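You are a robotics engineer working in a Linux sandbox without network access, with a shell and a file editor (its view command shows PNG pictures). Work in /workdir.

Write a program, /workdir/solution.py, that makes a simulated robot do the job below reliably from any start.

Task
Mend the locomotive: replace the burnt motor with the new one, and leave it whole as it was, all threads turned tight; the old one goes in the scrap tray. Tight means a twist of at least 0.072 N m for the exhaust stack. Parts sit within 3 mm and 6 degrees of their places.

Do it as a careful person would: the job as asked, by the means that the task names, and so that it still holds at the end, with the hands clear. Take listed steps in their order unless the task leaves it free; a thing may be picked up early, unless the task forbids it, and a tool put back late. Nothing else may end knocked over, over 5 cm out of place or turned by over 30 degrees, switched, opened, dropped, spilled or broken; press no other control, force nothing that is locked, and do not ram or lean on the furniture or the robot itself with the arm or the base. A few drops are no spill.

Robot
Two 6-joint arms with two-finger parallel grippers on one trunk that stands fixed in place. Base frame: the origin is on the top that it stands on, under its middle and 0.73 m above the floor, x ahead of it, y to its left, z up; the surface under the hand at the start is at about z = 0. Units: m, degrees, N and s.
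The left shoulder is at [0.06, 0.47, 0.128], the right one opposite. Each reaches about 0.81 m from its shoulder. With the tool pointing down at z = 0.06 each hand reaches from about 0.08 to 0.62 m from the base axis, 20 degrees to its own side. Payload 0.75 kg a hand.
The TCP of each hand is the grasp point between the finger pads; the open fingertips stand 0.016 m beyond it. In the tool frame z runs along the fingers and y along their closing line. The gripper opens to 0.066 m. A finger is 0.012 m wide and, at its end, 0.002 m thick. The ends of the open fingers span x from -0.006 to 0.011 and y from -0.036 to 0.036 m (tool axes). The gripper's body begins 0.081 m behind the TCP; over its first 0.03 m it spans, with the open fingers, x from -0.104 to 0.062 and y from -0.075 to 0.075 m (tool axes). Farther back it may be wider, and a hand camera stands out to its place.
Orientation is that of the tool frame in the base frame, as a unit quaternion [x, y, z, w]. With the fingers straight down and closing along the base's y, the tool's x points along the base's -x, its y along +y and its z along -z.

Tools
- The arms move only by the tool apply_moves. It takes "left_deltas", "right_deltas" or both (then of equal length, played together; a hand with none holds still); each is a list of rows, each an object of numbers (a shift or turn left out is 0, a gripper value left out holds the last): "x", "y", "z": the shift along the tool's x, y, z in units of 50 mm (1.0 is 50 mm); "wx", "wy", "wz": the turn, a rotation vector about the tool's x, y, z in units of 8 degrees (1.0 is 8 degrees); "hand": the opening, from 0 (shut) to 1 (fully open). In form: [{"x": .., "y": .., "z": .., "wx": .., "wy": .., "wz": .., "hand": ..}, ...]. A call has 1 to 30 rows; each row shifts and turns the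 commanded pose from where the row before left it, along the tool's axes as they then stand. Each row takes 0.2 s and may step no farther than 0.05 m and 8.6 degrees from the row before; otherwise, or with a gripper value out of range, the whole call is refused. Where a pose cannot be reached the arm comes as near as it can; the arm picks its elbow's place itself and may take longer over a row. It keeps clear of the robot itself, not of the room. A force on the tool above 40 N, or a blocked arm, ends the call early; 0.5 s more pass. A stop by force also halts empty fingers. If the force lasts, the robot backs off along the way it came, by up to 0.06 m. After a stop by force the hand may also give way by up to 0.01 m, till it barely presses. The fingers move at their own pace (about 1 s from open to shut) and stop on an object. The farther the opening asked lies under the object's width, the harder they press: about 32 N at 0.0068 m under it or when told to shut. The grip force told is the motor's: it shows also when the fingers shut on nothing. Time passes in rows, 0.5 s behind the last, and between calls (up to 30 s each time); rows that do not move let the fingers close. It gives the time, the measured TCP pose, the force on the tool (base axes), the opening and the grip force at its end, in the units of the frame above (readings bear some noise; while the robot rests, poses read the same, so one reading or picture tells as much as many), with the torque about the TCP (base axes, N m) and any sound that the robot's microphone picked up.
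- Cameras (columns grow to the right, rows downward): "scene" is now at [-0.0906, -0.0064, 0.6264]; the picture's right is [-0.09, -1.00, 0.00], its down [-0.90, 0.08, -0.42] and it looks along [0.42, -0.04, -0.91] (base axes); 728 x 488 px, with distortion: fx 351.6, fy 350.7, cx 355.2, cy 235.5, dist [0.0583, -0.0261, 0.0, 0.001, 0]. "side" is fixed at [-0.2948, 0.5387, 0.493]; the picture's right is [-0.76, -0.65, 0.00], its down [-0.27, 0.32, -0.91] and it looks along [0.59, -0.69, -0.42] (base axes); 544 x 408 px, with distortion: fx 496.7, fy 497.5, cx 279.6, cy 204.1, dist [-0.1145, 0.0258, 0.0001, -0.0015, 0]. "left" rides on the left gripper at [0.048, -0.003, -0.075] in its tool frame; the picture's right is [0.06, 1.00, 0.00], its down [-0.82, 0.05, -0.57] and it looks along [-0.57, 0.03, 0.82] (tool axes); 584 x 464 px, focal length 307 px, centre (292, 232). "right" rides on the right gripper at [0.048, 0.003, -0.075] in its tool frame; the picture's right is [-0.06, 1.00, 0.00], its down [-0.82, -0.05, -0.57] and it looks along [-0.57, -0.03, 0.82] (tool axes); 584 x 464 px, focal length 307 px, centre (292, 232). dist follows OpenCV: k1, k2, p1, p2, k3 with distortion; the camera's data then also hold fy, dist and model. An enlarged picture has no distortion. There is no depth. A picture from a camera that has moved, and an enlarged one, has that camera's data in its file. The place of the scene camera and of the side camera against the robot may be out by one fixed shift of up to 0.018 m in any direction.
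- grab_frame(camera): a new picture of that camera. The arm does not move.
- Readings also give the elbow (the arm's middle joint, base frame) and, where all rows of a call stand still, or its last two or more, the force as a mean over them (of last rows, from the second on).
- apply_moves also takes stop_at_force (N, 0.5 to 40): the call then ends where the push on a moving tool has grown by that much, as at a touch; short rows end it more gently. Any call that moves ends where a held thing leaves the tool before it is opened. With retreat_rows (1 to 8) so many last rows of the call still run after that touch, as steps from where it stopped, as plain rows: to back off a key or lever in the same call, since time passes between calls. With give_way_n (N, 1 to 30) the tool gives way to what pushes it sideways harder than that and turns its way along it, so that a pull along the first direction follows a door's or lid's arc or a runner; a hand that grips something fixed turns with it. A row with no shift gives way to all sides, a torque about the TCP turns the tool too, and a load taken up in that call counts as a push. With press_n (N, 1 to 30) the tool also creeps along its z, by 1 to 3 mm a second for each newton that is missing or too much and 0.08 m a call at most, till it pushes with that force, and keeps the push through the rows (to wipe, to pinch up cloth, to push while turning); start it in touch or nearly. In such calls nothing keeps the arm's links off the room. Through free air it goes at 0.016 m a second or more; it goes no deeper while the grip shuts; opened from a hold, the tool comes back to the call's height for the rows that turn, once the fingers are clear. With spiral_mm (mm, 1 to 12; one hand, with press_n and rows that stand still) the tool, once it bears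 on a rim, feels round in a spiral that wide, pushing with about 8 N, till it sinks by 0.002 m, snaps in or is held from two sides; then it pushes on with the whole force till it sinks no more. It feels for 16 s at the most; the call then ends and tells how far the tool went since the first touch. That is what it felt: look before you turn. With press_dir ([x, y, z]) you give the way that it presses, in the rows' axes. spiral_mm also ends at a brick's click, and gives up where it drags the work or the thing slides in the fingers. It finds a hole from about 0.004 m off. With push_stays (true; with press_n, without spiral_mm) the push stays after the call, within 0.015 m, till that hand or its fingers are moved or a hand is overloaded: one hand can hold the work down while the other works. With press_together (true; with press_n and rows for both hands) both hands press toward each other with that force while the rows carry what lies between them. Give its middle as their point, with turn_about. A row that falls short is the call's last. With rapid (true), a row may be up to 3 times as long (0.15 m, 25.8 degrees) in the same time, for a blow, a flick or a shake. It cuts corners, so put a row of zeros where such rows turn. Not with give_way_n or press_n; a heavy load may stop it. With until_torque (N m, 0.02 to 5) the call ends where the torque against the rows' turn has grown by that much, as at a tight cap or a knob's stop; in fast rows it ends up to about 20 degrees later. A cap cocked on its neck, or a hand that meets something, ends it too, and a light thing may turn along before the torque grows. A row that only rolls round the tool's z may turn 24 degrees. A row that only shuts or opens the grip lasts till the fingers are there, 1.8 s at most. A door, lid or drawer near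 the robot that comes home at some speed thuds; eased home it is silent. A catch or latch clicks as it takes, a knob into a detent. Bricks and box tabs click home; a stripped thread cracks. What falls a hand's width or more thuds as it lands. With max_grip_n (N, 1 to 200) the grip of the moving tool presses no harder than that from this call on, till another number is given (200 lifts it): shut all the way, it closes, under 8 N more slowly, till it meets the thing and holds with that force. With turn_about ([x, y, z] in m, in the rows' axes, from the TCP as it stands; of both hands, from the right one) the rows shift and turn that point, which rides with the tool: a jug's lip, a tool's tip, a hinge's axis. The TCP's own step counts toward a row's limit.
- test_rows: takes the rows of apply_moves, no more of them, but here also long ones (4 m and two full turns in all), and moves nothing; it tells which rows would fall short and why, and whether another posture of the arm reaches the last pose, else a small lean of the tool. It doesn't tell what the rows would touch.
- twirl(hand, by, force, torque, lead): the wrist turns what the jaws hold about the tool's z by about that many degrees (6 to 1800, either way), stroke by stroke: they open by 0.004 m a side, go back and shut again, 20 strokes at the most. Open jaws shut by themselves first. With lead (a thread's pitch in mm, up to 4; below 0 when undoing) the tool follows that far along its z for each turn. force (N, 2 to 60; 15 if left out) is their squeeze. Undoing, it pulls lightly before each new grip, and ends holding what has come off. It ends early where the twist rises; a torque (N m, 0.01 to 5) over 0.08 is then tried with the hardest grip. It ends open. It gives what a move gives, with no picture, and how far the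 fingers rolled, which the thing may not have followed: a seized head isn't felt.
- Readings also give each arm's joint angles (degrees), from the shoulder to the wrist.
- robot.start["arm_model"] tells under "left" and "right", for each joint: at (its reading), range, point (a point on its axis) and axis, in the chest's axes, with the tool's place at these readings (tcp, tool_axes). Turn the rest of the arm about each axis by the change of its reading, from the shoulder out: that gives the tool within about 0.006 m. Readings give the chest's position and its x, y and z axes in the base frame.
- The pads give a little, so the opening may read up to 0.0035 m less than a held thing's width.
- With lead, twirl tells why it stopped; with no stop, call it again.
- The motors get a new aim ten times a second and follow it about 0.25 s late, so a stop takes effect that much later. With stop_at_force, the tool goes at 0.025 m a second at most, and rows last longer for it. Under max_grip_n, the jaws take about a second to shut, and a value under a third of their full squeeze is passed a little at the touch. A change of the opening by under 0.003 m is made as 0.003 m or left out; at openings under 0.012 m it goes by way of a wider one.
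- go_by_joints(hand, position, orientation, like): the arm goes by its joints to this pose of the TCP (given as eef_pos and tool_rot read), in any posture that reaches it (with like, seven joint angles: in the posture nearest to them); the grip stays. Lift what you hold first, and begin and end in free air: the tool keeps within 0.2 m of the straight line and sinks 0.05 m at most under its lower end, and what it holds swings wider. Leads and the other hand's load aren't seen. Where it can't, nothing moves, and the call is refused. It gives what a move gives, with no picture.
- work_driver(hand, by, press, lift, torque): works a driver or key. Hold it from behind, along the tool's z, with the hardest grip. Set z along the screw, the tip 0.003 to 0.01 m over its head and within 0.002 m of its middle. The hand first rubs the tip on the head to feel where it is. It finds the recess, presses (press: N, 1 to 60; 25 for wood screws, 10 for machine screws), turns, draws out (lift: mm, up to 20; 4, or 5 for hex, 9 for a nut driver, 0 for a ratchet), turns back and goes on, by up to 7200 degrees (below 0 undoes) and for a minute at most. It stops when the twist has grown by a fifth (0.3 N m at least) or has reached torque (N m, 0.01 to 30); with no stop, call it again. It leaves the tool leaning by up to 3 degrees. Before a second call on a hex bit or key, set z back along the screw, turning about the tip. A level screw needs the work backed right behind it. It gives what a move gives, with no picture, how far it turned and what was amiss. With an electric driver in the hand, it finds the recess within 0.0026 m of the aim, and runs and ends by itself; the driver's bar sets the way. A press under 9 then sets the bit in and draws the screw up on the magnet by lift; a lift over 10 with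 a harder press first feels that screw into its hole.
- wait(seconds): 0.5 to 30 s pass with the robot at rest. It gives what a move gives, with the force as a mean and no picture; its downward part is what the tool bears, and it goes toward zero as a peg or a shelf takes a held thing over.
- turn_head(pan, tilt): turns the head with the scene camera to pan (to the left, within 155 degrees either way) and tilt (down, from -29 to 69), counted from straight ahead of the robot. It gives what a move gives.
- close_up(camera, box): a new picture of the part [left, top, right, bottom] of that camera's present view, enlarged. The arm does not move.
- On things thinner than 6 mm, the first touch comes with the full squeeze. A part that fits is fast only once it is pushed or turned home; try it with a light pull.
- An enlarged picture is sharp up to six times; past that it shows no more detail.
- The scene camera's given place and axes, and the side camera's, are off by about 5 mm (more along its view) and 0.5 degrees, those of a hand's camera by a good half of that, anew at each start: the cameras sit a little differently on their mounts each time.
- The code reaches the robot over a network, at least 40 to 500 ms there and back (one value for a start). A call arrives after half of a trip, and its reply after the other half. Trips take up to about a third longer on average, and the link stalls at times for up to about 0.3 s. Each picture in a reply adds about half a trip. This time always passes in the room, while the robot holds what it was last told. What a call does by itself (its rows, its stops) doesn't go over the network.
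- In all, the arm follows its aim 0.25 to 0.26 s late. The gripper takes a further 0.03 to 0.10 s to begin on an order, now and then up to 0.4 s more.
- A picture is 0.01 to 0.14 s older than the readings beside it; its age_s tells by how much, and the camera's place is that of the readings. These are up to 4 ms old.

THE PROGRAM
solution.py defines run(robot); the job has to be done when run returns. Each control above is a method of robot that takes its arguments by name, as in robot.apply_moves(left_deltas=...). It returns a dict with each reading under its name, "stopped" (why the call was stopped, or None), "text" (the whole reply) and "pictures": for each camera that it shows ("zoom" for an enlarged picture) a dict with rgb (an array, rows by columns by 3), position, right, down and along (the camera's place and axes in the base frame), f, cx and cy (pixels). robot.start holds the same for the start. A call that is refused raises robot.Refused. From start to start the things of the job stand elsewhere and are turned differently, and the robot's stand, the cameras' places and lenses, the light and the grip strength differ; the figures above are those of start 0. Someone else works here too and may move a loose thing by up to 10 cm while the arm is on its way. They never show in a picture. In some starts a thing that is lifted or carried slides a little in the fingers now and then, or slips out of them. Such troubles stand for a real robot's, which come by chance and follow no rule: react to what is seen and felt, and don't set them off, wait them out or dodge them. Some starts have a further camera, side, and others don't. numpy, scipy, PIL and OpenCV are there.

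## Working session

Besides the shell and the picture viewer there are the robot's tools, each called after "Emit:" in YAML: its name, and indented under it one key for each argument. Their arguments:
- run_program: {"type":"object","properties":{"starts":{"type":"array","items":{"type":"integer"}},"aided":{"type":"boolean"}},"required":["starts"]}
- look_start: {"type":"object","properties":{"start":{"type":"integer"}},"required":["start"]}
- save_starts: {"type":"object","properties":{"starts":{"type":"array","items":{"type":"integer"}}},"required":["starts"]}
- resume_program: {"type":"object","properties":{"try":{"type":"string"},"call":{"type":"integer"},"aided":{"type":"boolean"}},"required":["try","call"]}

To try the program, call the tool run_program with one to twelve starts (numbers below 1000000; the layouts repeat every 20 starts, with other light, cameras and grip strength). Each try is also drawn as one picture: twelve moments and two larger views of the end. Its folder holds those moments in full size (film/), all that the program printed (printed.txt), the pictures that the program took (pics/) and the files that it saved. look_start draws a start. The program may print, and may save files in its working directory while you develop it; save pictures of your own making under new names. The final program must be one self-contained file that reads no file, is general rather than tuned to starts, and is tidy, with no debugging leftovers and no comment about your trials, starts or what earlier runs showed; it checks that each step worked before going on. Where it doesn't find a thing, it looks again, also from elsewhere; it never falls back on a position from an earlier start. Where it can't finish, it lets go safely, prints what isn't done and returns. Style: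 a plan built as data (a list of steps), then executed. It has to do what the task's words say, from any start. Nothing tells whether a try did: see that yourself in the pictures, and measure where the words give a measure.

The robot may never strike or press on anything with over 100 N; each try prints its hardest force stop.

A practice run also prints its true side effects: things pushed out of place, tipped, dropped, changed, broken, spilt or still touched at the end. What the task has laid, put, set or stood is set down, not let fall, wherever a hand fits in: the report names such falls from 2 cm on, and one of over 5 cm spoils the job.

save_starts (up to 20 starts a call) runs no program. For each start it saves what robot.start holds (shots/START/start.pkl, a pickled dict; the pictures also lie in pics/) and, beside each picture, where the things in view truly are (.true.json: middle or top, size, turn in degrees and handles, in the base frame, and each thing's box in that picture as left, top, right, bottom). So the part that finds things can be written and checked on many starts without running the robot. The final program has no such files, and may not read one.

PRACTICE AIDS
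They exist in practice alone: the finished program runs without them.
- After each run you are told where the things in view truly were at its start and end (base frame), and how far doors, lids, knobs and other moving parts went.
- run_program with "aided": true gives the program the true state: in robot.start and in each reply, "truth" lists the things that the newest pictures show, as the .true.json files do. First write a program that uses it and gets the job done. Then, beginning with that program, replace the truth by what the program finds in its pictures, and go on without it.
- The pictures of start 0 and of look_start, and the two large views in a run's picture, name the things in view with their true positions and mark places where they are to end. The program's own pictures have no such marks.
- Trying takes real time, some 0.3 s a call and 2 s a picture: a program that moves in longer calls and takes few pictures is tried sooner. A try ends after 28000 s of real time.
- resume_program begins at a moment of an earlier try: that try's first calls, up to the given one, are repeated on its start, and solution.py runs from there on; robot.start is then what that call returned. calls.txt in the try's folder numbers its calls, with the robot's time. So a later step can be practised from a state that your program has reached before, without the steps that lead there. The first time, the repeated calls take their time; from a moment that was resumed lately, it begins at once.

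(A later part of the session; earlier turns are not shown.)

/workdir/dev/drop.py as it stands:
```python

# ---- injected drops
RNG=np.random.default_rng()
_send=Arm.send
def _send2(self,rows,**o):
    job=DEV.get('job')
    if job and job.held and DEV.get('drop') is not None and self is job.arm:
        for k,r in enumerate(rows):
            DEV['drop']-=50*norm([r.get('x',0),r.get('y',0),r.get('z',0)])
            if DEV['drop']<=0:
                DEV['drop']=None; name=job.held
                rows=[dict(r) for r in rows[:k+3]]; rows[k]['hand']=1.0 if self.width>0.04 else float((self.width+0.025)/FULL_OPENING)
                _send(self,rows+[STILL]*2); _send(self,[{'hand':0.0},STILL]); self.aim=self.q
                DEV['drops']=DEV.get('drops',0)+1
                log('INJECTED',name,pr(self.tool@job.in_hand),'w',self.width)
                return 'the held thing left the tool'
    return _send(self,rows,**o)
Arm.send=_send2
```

```bash
cd /workdir; wc -l src/*.py dev/hooks.py dev/drop.py; cat src/a_geom.py src/b_shape.py
```

```text
   91 src/a_geom.py
  115 src/b_shape.py
  239 src/c_vision.py
  112 src/d_things.py
  333 src/e_arm.py
   67 src/f_bench.py
  539 src/g_job.py
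  140 dev/hooks.py
   18 dev/drop.py
 1654 total
"""Mends the toy locomotive: strips it, swaps the motor and builds it up again.

Things are found by fitting wire models to the pictures. Lengths are in metres and angles in
degrees, except that the models are drawn in millimetres and joints are held in radians.
"""
from collections import namedtuple
from functools import cache
from itertools import product

import cv2
import numpy as np
from numpy.linalg import inv, norm
from scipy.ndimage import grey_opening
from scipy.optimize import least_squares
from scipy.spatial import ConvexHull
from scipy.spatial.transform import Rotation

MM = 0.001


class Trouble(Exception):
    """A step did not work."""


# ---------------------------------------------------------------------------------- poses

def pose(place=(0, 0, 0), turn=None):
    T = np.eye(4)
    T[:3, 3] = place
    if turn is not None:
        T[:3, :3] = turn
    return T


def spin(axes, degrees):
    return Rotation.from_euler(axes, degrees, degrees=True).as_matrix()


def pointing_down(yaw):
    """The tool's axes, fingers down, with its camera looking toward the heading yaw."""
    return spin("z", yaw) @ np.diag([-1.0, 1.0, -1.0])


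def twist(v):
    return pose(v[:3], Rotation.from_rotvec(v[3:]).as_matrix())


def untwist(T):
    return np.r_[T[:3, 3], Rotation.from_matrix(T[:3, :3]).as_rotvec()]


def carry(T, points):
    return np.asarray(points, float) @ T[:3, :3].T + T[:3, 3]


def shifted(T, x=0.0, y=0.0, z=0.0):
    return pose([x, y, z]) @ T


def heading(T):
    return np.degrees(np.arctan2(T[1, 0], T[0, 0]))


def lean(T):
    return np.degrees(np.arccos(np.clip(T[2, 2], -1, 1)))


def level(T):
    return pose(T[:3, 3], spin("z", heading(T)))


def wrap(degrees):
    return (degrees + 180) % 360 - 180


def gap(A, B):
    """The distance and the angle between two poses."""
    v = untwist(inv(A) @ B)
    return norm(v[:3]), np.degrees(norm(v[3:]))


def blend(A, B, t):
    turn = Rotation.from_matrix(A[:3, :3].T @ B[:3, :3]).as_rotvec()
    return pose(A[:3, 3] + t * (B[:3, 3] - A[:3, 3]), A[:3, :3] @ Rotation.from_rotvec(t * turn).as_matrix())


def spread(xy, z, tilt, yaw):
    """How unsure a pose is, from millimetres and degrees."""
    return np.r_[np.array([xy, xy, z]) * MM, np.radians([tilt, tilt, yaw])]


# --------------------------------------------------------------------------------- models

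def box(x0, x1, y0, y1, z0, z1):
    return np.array([[x, y, z] for x in (x0, x1) for y in (y0, y1) for z in (z0, z1)], float)


def bevelled(x0, x1, y0, y1, z0, z1, bevel):
    return np.vstack([box(x0, x1, y0, y1, z0, z1 - bevel), box(x0 + bevel, x1 - bevel, y0 + bevel, y1 - bevel, z1, z1)[::2]])


def lathe(x, *rings, sides=24):
    """An upright solid of revolution at x, from (radius, z) rings."""
    a = np.arange(sides) * 2 * np.pi / sides
    return np.vstack([np.c_[x + r * np.cos(a), r * np.sin(a), np.full(sides, z)] for r, z in rings])


def prism(x0, x1, outline):
    return np.array([[x, y, z] for x in (x0, x1) for y, z in outline], float)


def both_sides(*solids):
    return [points * [1, side, 1] for points in solids for side in (1, -1)]


def both_ends(*solids):
    return [points * [end, 1, 1] for points in solids for end in (1, -1)]


def coloured(colour, solids, at=(0, 0, 0)):
    return [(colour, points + at) for points in solids]


class Shape:
    """A rigid thing: (colour, corners) of convex solids, and lines. A solid without a colour only hides."""

    def __init__(self, solids, lines=()):
        self.solids, self.lines = solids, lines
        self.corners = np.vstack([points for _, points in solids] + list(lines)) * MM
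        planes, edges, first, base = [], [], [], 0
        facets, paint = [np.zeros((0, 3, 3))], []
        for colour, points in solids:
            hull = ConvexHull(points * MM)
            _, kept, face = np.unique(np.round(hull.equations * [1, 1, 1, 100], 4) + 0.0, axis=0,
                                      return_index=True, return_inverse=True)
            face = face.ravel() + len(planes)
            first.append(len(planes))
            planes.extend(hull.equations[kept])
            if colour:
                facets.append(hull.points[hull.simplices])
                paint += [colour] * len(face)
                edges += [(*np.delete(hull.simplices[i], j) + base, face[i], face[k])
                          for (i, j), k in np.ndenumerate(hull.neighbors) if k > i and face[k] != face[i]]
            base += len(points)
        for points in lines:
            edges += [(base + i, base + i + 1, -1, -1) for i in range(len(points) - 1)]
            base += len(points)
        self.planes, self.first = np.reshape(planes, (-1, 4)), first
        self.edges = np.array(edges, int).reshape(-1, 4)
        normals = np.vstack([self.planes[:, :3], [0, 0, 0]])
        self.sharp = (normals[self.edges[:, 2]] * normals[self.edges[:, 3]]).sum(1) < np.cos(np.radians(28))
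        self.facets, self.paint = np.vstack(facets), np.array(paint)
        self.middle = (self.corners.min(0) + self.corners.max(0)) / 2

    @cache
    def skin(self, grain):
        """Points all over the shape, about that far apart."""
        points = np.vstack([self.corners, self.face_points(30000)[0]])
        return points[np.unique(np.round(points / grain), axis=0, return_index=True)[1]]

    def distance(self, points):
        """About how far the nearest of the points is from the shape; below zero if it is inside."""
        return np.maximum.reduceat(points @ self.planes[:, :3].T + self.planes[:, 3], self.first, axis=1).min(initial=1)

    def hides(self, eye, points, margin=-0.15 * MM):
        """Which of the points lie behind the shape, seen from the eye."""
        if not self.first:
            return np.zeros(len(points), bool)
        height = self.planes[:, :3] @ eye + self.planes[:, 3] - margin
        rate = (points - eye) @ self.planes[:, :3].T + 1e-12
        t = -height / rate
        enter = np.maximum.reduceat(np.where(rate < 0, t, 0), self.first, axis=1)
        leave = np.minimum.reduceat(np.where(rate > 0, t, 1), self.first, axis=1)
        return (np.maximum(enter, 0) < np.minimum(leave, 1)).any(1)

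    def edge_points(self, eye, step):
        """Points and directions on the edges that face the eye, about step radians apart."""
        front = np.r_[self.planes[:, :3] @ eye + self.planes[:, 3] > 0, True]
        a, b = front[self.edges[:, 2]], front[self.edges[:, 3]]
        edges = self.edges[(a != b) | (a & b & self.sharp)]
        A, B = self.corners[edges[:, 0]], self.corners[edges[:, 1]]
        length = norm(unit(A - eye) - unit(B - eye), axis=1) / step + 1e-9
        ends = np.cumsum(length)
        u = np.arange(0.5, length.sum())
        k = np.searchsorted(ends, u)
        return B[k] + (A - B)[k] * ((ends[k] - u) / length[k])[:, None], unit(B - A)[k]

    @cache
    def face_points(self, count):
        """Points strewn over the faces, with their colours."""
        rng = np.random.default_rng(0)
        area = norm(np.cross(self.facets[:, 1] - self.facets[:, 0], self.facets[:, 2] - self.facets[:, 0]), axis=1)
        k = rng.choice(len(area), count, p=area / area.sum())
        return np.einsum("ij,ijk->ik", rng.dirichlet([1, 1, 1], count), self.facets[k]), self.paint[k]


def joined(placed):
    """One shape from (shape, pose) pairs."""
    return Shape([(colour, carry(T, points * MM) / MM) for shape, T in placed for colour, points in shape.solids],
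                 [carry(T, points * MM) / MM for shape, T in placed for points in shape.lines])


def unit(v):
    return v / (norm(v, axis=-1, keepdims=True) + 1e-12)
```

```bash
cd /workdir; cat src/c_vision.py src/d_things.py
```

```text
# --------------------------------------------------------------------------------- vision

Fit = namedtuple("Fit", "pose score colour seen")
WAYS = 12


def ramp(x, low, high):
    return np.clip((x - low) / (high - low), 0, 1)


class View:
    """One picture. camera is its pose in the base frame; screens are (shape, pose, margin) in the way."""

    def __init__(self, picture, camera=None):
        rgb, self.f = picture["rgb"], picture["f"]
        self.centre = np.array([picture["cx"], picture["cy"]]) - 0.5
        if picture.get("dist") is not None:
            K = np.array([[self.f, 0, self.centre[0]], [0, self.f, self.centre[1]], [0, 0, 1]])
            lens = K.copy()
            lens[1, 1] = picture["fy"]
            rgb = cv2.undistort(rgb, lens, np.array(picture["dist"]), None, K)
        self.camera = told_camera(picture) if camera is None else camera
        self.rgb, self.size = rgb, np.array(rgb.shape[1::-1])
        self.image = cv2.GaussianBlur(rgb.astype(np.float32), (0, 0), 0.7)
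        self.screens, self.maps = [], {}

    def project(self, points):
        return self.pixels(carry(inv(self.camera), points))

    def pixels(self, local):
        return local[..., :2] / np.maximum(local[..., 2:], MM) * self.f + self.centre

    def on_level(self, pixel, z):
        """Where the ray through a pixel meets the level z."""
        ray = self.camera[:3, :3] @ np.r_[(np.asarray(pixel) - self.centre) / self.f, 1]
        return self.camera[:3, 3] + ray * (z - self.camera[2, 3]) / ray[2]

    def in_sight(self, points, screens):
        pixel = self.project(points)
        ok = ((pixel > 3) & (pixel < self.size - 4)).all(1)
        for shape, T, margin in screens:
            back = inv(T)
            ok[ok] = ~shape.hides(carry(back, self.camera[:3, 3]), carry(back, points[ok]), margin)
        return ok

    def shows(self, shape, T, points):
        """Which points of the shape at T are in the picture and in plain sight."""
        return self.in_sight(carry(T, points), [(shape, T, -0.15 * MM)] + self.screens)

    def outline(self, shape, T, step=4.0):
        points, ways = shape.edge_points(carry(inv(T), self.camera[:3, 3]), step / self.f)
        ok = self.shows(shape, T, points)
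        return points[ok], ways[ok], len(ok)

    def colour(self, name):
        """How much each pixel looks like a named colour, 0 to 1."""
        if name not in self.maps:
            r, g, b = cv2.split(cv2.GaussianBlur(self.image, (0, 0), 1.0) + 6)
            self.maps[name] = COLOURS[name](r, g, b).astype(np.float32)
        return self.maps[name]

    def edge_distance(self):
        """For each of a dozen directions, how far each pixel is from an edge that runs that way."""
        if "edges" not in self.maps:
            image = cv2.GaussianBlur(self.image, (0, 0), 0.7)
            level = cv2.GaussianBlur(norm(image, axis=2), (0, 0), 1.5) + 60
            dx, dy = (cv2.Sobel(image, cv2.CV_32F, *d) / 8 / level[..., None] for d in ((1, 0), (0, 1)))
            xx, yy, xy = (dx * dx).sum(2), (dy * dy).sum(2), (dx * dy).sum(2)
            angle, strength = 0.5 * np.arctan2(2 * xy, xx - yy), np.sqrt(xx + yy) * 10000
            found = cv2.Canny((strength * np.cos(angle)).astype(np.int16), (strength * np.sin(angle)).astype(np.int16),
                              200, 380, L2gradient=True) > 0
            turn = angle / np.pi * WAYS
            self.maps["edges"] = np.stack([cv2.distanceTransform(
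                (~(found & (abs((turn - k + WAYS / 2) % WAYS - WAYS / 2) < 1.1))).astype(np.uint8), cv2.DIST_L2, 3)
                for k in range(WAYS)]).clip(0, 99)
        return self.maps["edges"]

    def nearest_edges(self, pixel, normal, reach):
        """How far along each normal the likeliest edge lies, and how clear it is."""
        offset = np.arange(-reach - 1, reach + 1.01, 0.5)
        along = normal[:, ::-1] * [1, -1]
        profile = 0
        for k in range(-2, 3):
            at = ((pixel + k * along)[:, None] + offset[:, None] * normal[:, None]).astype(np.float32)
            profile = profile + cv2.remap(self.image, at, None, cv2.INTER_LINEAR, borderMode=cv2.BORDER_REPLICATE) / 5
        slope, offset = norm(profile[:, 2:] - profile[:, :-2], axis=2), offset[1:-1]
        contrast = slope / (norm(profile[:, 1:-1], axis=2) + 60)
        peak = (slope[:, 1:-1] >= slope[:, :-2]) & (slope[:, 1:-1] > slope[:, 2:])
        merit = peak * np.minimum(contrast[:, 1:-1], 0.08) * np.exp(-0.5 * (offset[1:-1] / (0.6 * reach)) ** 2)
        row, i = np.arange(len(pixel)), merit.argmax(1) + 1
        a, b, c = slope[row, i - 1], slope[row, i], slope[row, i + 1]
        fine = 0.5 * np.clip(0.5 * (a - c) / np.minimum(a - 2 * b + c, -1e-6), -1, 1)
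        return offset[i] + fine, ramp(contrast[row, i], 0.015, 0.055) * peak.any(1)

    def painted(self, shape, T, count=900):
        """Points on the faces in sight, by colour."""
        if not len(shape.paint):
            return {}
        points, paint = shape.face_points(count)
        ok = self.shows(shape, T, points)
        return {name: points[ok & (paint == name)] for name in COLOURS if (ok & (paint == name)).any()}

    def colour_match(self, painted, local):
        """The share of the painted points that show their colour, for each pose in the camera's frame."""
        total, count = np.zeros(len(local)), 0
        for name, points in painted.items():
            pixel = self.pixels(points @ local[:, :3, :3].transpose(0, 2, 1) + local[:, None, :3, 3])
            u, v = np.clip(pixel.round().astype(int), 0, self.size - 1).transpose(2, 0, 1)
            total += self.colour(name)[v, u].sum(1)
            count += len(points)
        return total / count if count else total + 1

    def refine(self, shape, T, guess, unsure, reaches=(6, 4, 3, 2, 2)):
        """Pulls the shape's edges onto those of the picture, from T on and not far from the guess."""
        pivot = guess @ pose(shape.middle)
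        to_camera, firm = inv(self.camera), 1 / unsure ** 2
        for reach in reaches:
            points, ways, wanted = self.outline(shape, T)
            if len(points) < 12:
                return Fit(T, 0.0, 0.0, 0.0)
            pixel = self.project(carry(T, points))
            normal = unit(self.project(carry(T, points + 0.1 * MM * ways)) - pixel)[:, ::-1] * [-1, 1]
            offset, clear = self.nearest_edges(pixel, normal, reach)
            target = pixel + offset[:, None] * normal
            for k in range(5):
                world = carry(T, points)
                local = carry(to_camera, world)
                miss = ((self.pixels(local) - target) * normal).sum(1)
                pull = np.c_[normal, -(normal * local[:, :2]).sum(1) / local[:, 2]] * self.f / local[:, 2:]
                pull = pull @ to_camera[:3, :3] @ pivot[:3, :3]
                J = np.c_[pull, np.cross(carry(inv(pivot), world), pull)]
                scale = max(0.6, 0.35 * reach * 0.8 ** k)
                weight = clear / (1 + (miss / scale) ** 2) ** 2 / (8 * scale ** 2)
                strayed = untwist(inv(pivot) @ T @ inv(guess) @ pivot)
                step = np.linalg.solve(J.T @ (J * weight[:, None]) + np.diag(firm), J.T @ (weight * miss) + firm * strayed)
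                T = pivot @ twist(-step) @ inv(pivot) @ T
        colour = self.colour_match(self.painted(shape, T), (to_camera @ T)[None])[0]
        return Fit(T, np.mean((clear > 0.3) & (abs(miss) < 1)), colour, len(points) / wanted)

    def likeness(self, points, ways, painted, local, blur):
        """How well an outline and its colours match the picture, to within blur pixels, at each pose in the camera's frame."""
        turn = local[:, :3, :3].transpose(0, 2, 1).astype(np.float32)
        at = points.astype(np.float32) @ turn + local[:, None, :3, 3].astype(np.float32)
        along = ways.astype(np.float32) @ turn
        run = along[..., :2] * at[..., 2:] - at[..., :2] * along[..., 2:]
        way = np.round(np.arctan2(run[..., 0], -run[..., 1]) / np.pi * WAYS).astype(int) % WAYS
        u, v = np.clip(self.pixels(at).round().astype(int), 0, self.size - 1).transpose(2, 0, 1)
        return (1 / (1 + (self.edge_distance()[way, v, u] / blur) ** 2)).mean(1) + 0.6 * self.colour_match(painted, local)

    def rough_places(self, shape, guess, unsure, keep):
        """A few likely poses round the guess, by a search that narrows from coarse to fine."""
        points, ways, _ = self.outline(shape, guess, 3.0)
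        if len(points) < 12:
            return []
        thin = np.linspace(0, len(points) - 1, min(len(points), 180)).astype(int)
        points, ways = points[thin], ways[thin]
        painted = self.painted(shape, guess, 250)
        pivot, rng = guess @ pose(shape.middle), np.random.default_rng(0)
        before, after = inv(self.camera) @ pivot, inv(pivot) @ guess
        depth, radius = norm(before[:3, 3]), norm(points - shape.middle, axis=1).mean()
        per_pixel = depth / self.f * np.r_[1, 1, 1, np.full(3, 1 / radius)]
        per_pixel[2] *= min(3, depth / radius)
        trials = np.vstack([np.zeros(6), rng.normal(size=(3000, 6)) * unsure])
        blur = np.clip(np.sort(unsure / per_pixel)[-2] * 0.4, 3, 16)
        while True:
            moves = np.tile(np.eye(4), (len(trials), 1, 1))
            moves[:, :3, :3], moves[:, :3, 3] = Rotation.from_rotvec(trials[:, 3:]).as_matrix(), trials[:, :3]
            merit = self.likeness(points, ways, painted, before @ moves @ after, blur) - 0.002 * ((trials / unsure) ** 2).sum(1)
            order, best = np.argsort(-merit), []
            while len(order) and len(best) < (keep if blur <= 2 else 20):
                best.append(trials[order[0]])
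                order = order[norm((trials[order] - best[-1]) / per_pixel, axis=1) > 1.5 * blur]
            if blur <= 2:
                return [pivot @ twist(v) @ after for v in best]
            jitter = np.minimum(per_pixel * blur * 0.6, unsure * 0.5)
            trials = np.vstack([best, np.repeat(best, 60, 0) + rng.normal(size=(60 * len(best), 6)) * jitter])
            blur = max(2, blur * 0.7)

    def locate(self, shape, guess, unsure, keep=4, shakes=12):
        """The best fit of the shape near the guess; unsure is along and about the shape's axes."""
        middle, rng = pose(shape.middle), np.random.default_rng(0)

        def worth(fit):
            return merit_of(fit) - 0.004 * np.sum((untwist(inv(guess @ middle) @ fit.pose @ middle) / unsure) ** 2)

        starts = [guess] + self.rough_places(shape, guess, unsure, keep)
        best = max((self.refine(shape, T, guess, unsure) for T in starts), key=worth)
        for _ in range(shakes):
            pivot = best.pose @ middle
            nearer = unit(inv(pivot)[:3] @ self.camera[:, 3]) * rng.normal() * unsure[2]
            shake = untwist(inv(pivot) @ guess @ middle) * [0, 0, 0, 1, 1, 0] + np.r_[nearer, 0, 0, 0]
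            shake += rng.normal(size=6) * np.minimum(unsure, spread(0.7, 0.7, 1, 0.5))
            best = max(best, self.refine(shape, pivot @ twist(shake) @ inv(middle), guess, unsure), key=worth)
        return best

    def sweep(self, shape, place, radius, yaws=range(0, 360, 45)):
        """The best fit of the shape standing within about that radius of a place, turned any way."""
        unsure = spread(radius / 2 / MM, 5, 1, 16)
        return max((self.locate(shape, pose(place, spin("z", yaw)), unsure, 2, 0) for yaw in yaws), key=merit_of)

    def patches(self, colour, level):
        """The places on that level of the patches of a colour, the largest first."""
        mask = cv2.morphologyEx((self.colour(colour) > 0.5).astype(np.uint8), cv2.MORPH_CLOSE, np.ones((5, 5)))
        _, _, stats, centres = cv2.connectedComponentsWithStats(mask)
        return [self.on_level(centres[k], level) * [1, 1, 0] for k in 1 + np.argsort(-stats[1:, 4]) if stats[k, 4] > 40]

    def paper_foot(self):
        """Points along the line where, going away from the robot, the wood gives way to paper or wall."""
        x, y = np.meshgrid(np.arange(0.15, 0.85, 0.005), np.arange(-0.45, 0.45, 0.01))
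        table = np.c_[x.ravel(), y.ravel(), np.zeros(x.size)]
        seen = self.in_sight(table, self.screens).reshape(x.shape)
        pixel = self.project(table).astype(np.float32).reshape(*x.shape, 2)
        red, _, blue = cv2.split(cv2.remap(self.image, pixel, None, cv2.INTER_LINEAR) + 1)
        wood = seen & (x < 0.4)
        pale = seen & (blue / red > 1.25 * np.median((blue / red)[wood])) & (red > 0.6 * np.median(red[wood]))
        pale = cv2.morphologyEx(pale.astype(np.uint8), cv2.MORPH_OPEN, np.ones((3, 3)))
        foot = grey_opening(np.where(pale.any(1), x[0, pale.argmax(1)], x.max()), 15)
        return np.c_[foot, y[:, 0], np.zeros(len(y))]


def merit_of(fit):
    return fit.score + 0.5 * fit.colour


def told_camera(picture):
    axes = np.c_[picture["right"], picture["down"], picture["along"]]
    return pose(picture["position"], Rotation.from_matrix(axes).as_matrix())


COLOURS = {
    "yellow": lambda r, g, b: ramp(b / r, 0.42, 0.27) * ramp(g / r, 0.35, 0.48) * ramp(r, 40, 70),
    "red": lambda r, g, b: ramp(g / r, 0.55, 0.38) * ramp(b / g, 0.5, 0.7) * ramp(r, 30, 50),
    "green": lambda r, g, b: ramp(g / r, 1.05, 1.3) * ramp(g / b, 1.0, 1.2),
    "blue": lambda r, g, b: ramp(b / r, 1.1, 1.4) * ramp(b / g, 1.0, 1.2),
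    "pale": lambda r, g, b: ramp(b / r, 0.55, 0.7) * ramp(r, 70, 110) * ramp(b / r, 1.4, 1.2),
    "black": lambda r, g, b: ramp(r + g + b, 260, 160),
}


# --------------------------------------------------------------------------------- things

LOCO, TRAY, REST = "locomotive", "scrap tray", "motor rest"
STACK, BONNET, BATTERY, CLIP = "exhaust stack", "engine bonnet", "battery pack", "motor clip"
OLD_MOTOR, NEW_MOTOR = "burnt motor", "new motor"


def fingers(width):
    """What the fingers hide from the hand's camera, in the tool's frame."""
    blade = np.array([[10.3, 0, 16.2], [0, 0, 16.2], [10.3, 2, 16.2], [0, 2, 16.2], [16.2, 16, -15], [-12, 16, -15],
                      [-23.5, 6, -48], [-23.5, 30, -48], [16, 6, -20]])
    carriage = np.array([[16.2, 8, -15], [16.2, 17, -15], [27, 4, -50], [27, 45, -50], [0, 4, -70], [0, 45, -70],
                         [-20, 6, -45], [29, 4, -62], [29, 45, -62]])
    apart = [0, width / 2 / MM, 0]
    return Shape(coloured(None, both_sides(blade + apart, carriage + apart)))


def finger_edges(width):
    line = np.array([[15.75, 15.95, -15], [10.05, 1.72, 16], [10.05, -0.13, 16], [0.05, -0.13, 16], [-20.55, 5.6, -40]])
    return Shape([], both_sides(line + [0, width / 2 / MM, 0]))


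def chassis():
    roof = [(40 * u, 111 - 7 * u * u) for u in np.linspace(-1, 1, 9)] + [(40, 102), (-40, 102)]
    cab = [box(-92, -40, -37, 37, 38, 76.5)] + both_sides(box(-92, -87, 32, 37, 76.5, 102), box(-45, -40, 32, 37, 76.5, 102))
    cradle = (both_sides(bevelled(-22, 22, 14.5, 18, 38, 46.1, 1.2), *both_ends(bevelled(10.5, 14.5, 18, 22.5, 38, 46.1, 1.5)))
              + both_ends(bevelled(20, 23.3, -15.6, 15.6, 38, 44.4, 1.2)))
    blocks = both_sides(*both_ends(bevelled(48, 58.5, 15, 24.5, 38, 45, 2.5)))
    post = [lathe(68, (5, 38), (5, 80)), lathe(68, (2.9, 80), (2.9, 95.5), (1.9, 98))]
    return Shape(coloured("grey", [box(-95, 95, -38, 38, 33.5, 38)] + post) + coloured("yellow", cab)
                 + coloured("pale", [prism(-95, -39, roof), box(48, 55, -9, 9, 38, 54)])
                 + coloured("red", both_ends(box(95, 99, -38, 38, 12, 38)))
                 + coloured("black", both_ends(box(99, 108, -9, 9, 20, 31)))
                 + coloured("dark", cradle, [22, 0, 0]) + coloured("dark", blocks, [26, 0, 0]))


def motor(can, cap):
    flank = np.linspace(-1, 1, 7) * np.arcsin(11 / 14)
    body = [(side * 14 * np.cos(a), 11 + 14 * np.sin(a)) for side in (1, -1) for a in flank]
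    worm = [(4.6 * np.cos(a), 11 + 4.6 * np.sin(a)) for a in np.arange(16) * np.pi / 8]
    return Shape([(can, prism(-20, 14, body)), (cap, prism(14, 20, body))]
                 + coloured("brass", [prism(-40, -23.6, worm)] + both_sides(box(20, 25.4, 3.5, 6.5, 10, 12))))


def clip():
    return Shape(coloured("pale", [box(-30.1, 30.1, -22.5, 22.5, 23, 26)]
                          + both_sides(bevelled(-27.8, 27.8, 16.5, 20.1, 26, 30.5, 1.2), box(-10, 10, 18.5, 22.4, 0, 23))
                          + both_ends(bevelled(26.5, 30.1, -20.1, 20.1, 26, 30.5, 1.2))))


def bonnet():
    hole = lathe(42, (4.3, 54.1))
    rim = np.array([[59, 25, -0.1], [59, -25, -0.1], [-59, -25, -0.1], [-59, 25, -0.1]])
    grille = np.array([[62.1, 21, 6], [62.1, -21, 6], [62.1, -21, 46], [62.1, 21, 46]])
    louvres = [np.array([[x - 10, 28.1, z], [x + 10, 28.1, z]]) for x in (-36, 0, 36) for z in (26.4, 42.6)]
    return Shape([("yellow", box(-62, 62, -28, 28, 0, 54))],
                 [np.vstack([ring, ring[:1]]) for ring in (hole, rim, grille)] + both_sides(*louvres))


SHAPES = {
    LOCO: chassis(),
    TRAY: Shape(coloured("red", [box(-61, 61, -46, 46, 0, 4)] + both_sides(box(-65, 65, 46, 50, 0, 26))
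                         + both_ends(box(61, 65, -50, 50, 0, 26)))),
    REST: Shape(coloured("blue", [box(-55, 55, -35, 35, 0, 6)] + both_sides(box(-30, 30, 17, 23, 6, 10)))),
    STACK: Shape(coloured("black", [lathe(0, (9.7, 0), (9.7, 19), (5, 22.3)), lathe(0, (5, 22.3), (5, 36))])),
    BONNET: bonnet(),
    BATTERY: Shape([("green", np.vstack([box(-26, 26, -16, 16, 2, 14), box(-24, 24, -14, 14, 0, 16)]))],
                   both_sides(*[np.array([[-24, y, 16.1], [24, y, 16.1]]) for y in (5.0, 5.6)])),
    CLIP: clip(),
    OLD_MOTOR: motor("brown", "black"),
    NEW_MOTOR: motor("pale", "blue"),
}


Part = namedtuple("Part", "seat grip width opening squeeze entry proud leeway")


def part(seat, grip, width, opening, squeeze, entry, proud, leeway=(6, 5, 6, 6)):
    """Where a part sits in the locomotive, how it is held, how far over its seat it meets its guides,
    how far over it it may stand once it is in them, and how far it may be out of place in the fingers."""
    return Part(pose(np.array(seat) * MM), pose(np.array(grip) * MM, pointing_down(180)),
                width * MM, opening * MM, squeeze, entry * MM, proud * MM, spread(*leeway))


PARTS = {
    STACK: part(seat=(68, 0, 92), grip=(0, 0, 21), width=19.4, opening=32, squeeze=30, entry=6, proud=6.5, leeway=(1.8, 5, 2.5, 90)),
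    BONNET: part(seat=(26, 0, 38), grip=(-2, 0, 44), width=56, opening=66, squeeze=22, entry=9, proud=3),
    BATTERY: part(seat=(22, 0, 64), grip=(-3, 0, 22), width=32, opening=48, squeeze=20, entry=4.5, proud=2.2),
    CLIP: part(seat=(22, 0, 38), grip=(-3, 0, 32), width=45, opening=60, squeeze=32, entry=8, proud=3.5),
    OLD_MOTOR: part(seat=(22, 0, 38), grip=(-3, 0, 25.5), width=28, opening=40, squeeze=22, entry=6.4, proud=4.1),
    NEW_MOTOR: part(seat=(22, 0, 38), grip=(-3, 0, 25.5), width=28, opening=40, squeeze=22, entry=6.4, proud=4.1),
}
THREAD_LENGTH = 5 * MM


@cache
def locomotive(fitted):
    """The locomotive with those of its parts that can show."""
    showing = [name for name in fitted if name in (BONNET, STACK) or BONNET not in fitted]
    return joined([(SHAPES[LOCO], np.eye(4))] + [(SHAPES[name], PARTS[name].seat) for name in showing])


def hand_boxes(opening):
    """The room that the fingers, their rail and the cameras' boom take, in the tool's frame."""
    half = opening / 2 / MM
    return [box(-12, 17, -half - 16, half + 16, -15, 16) * MM, box(-24, 30, -half - 32, half + 32, -48, -15) * MM,
            box(-40, 40, -77, 77, -250, -60) * MM, box(-104, 62, -28, 28, -250, -75) * MM]


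POLE = lathe(0, (50, 10), *[(30, z) for z in range(40, 450, 40)], sides=10) * MM
```

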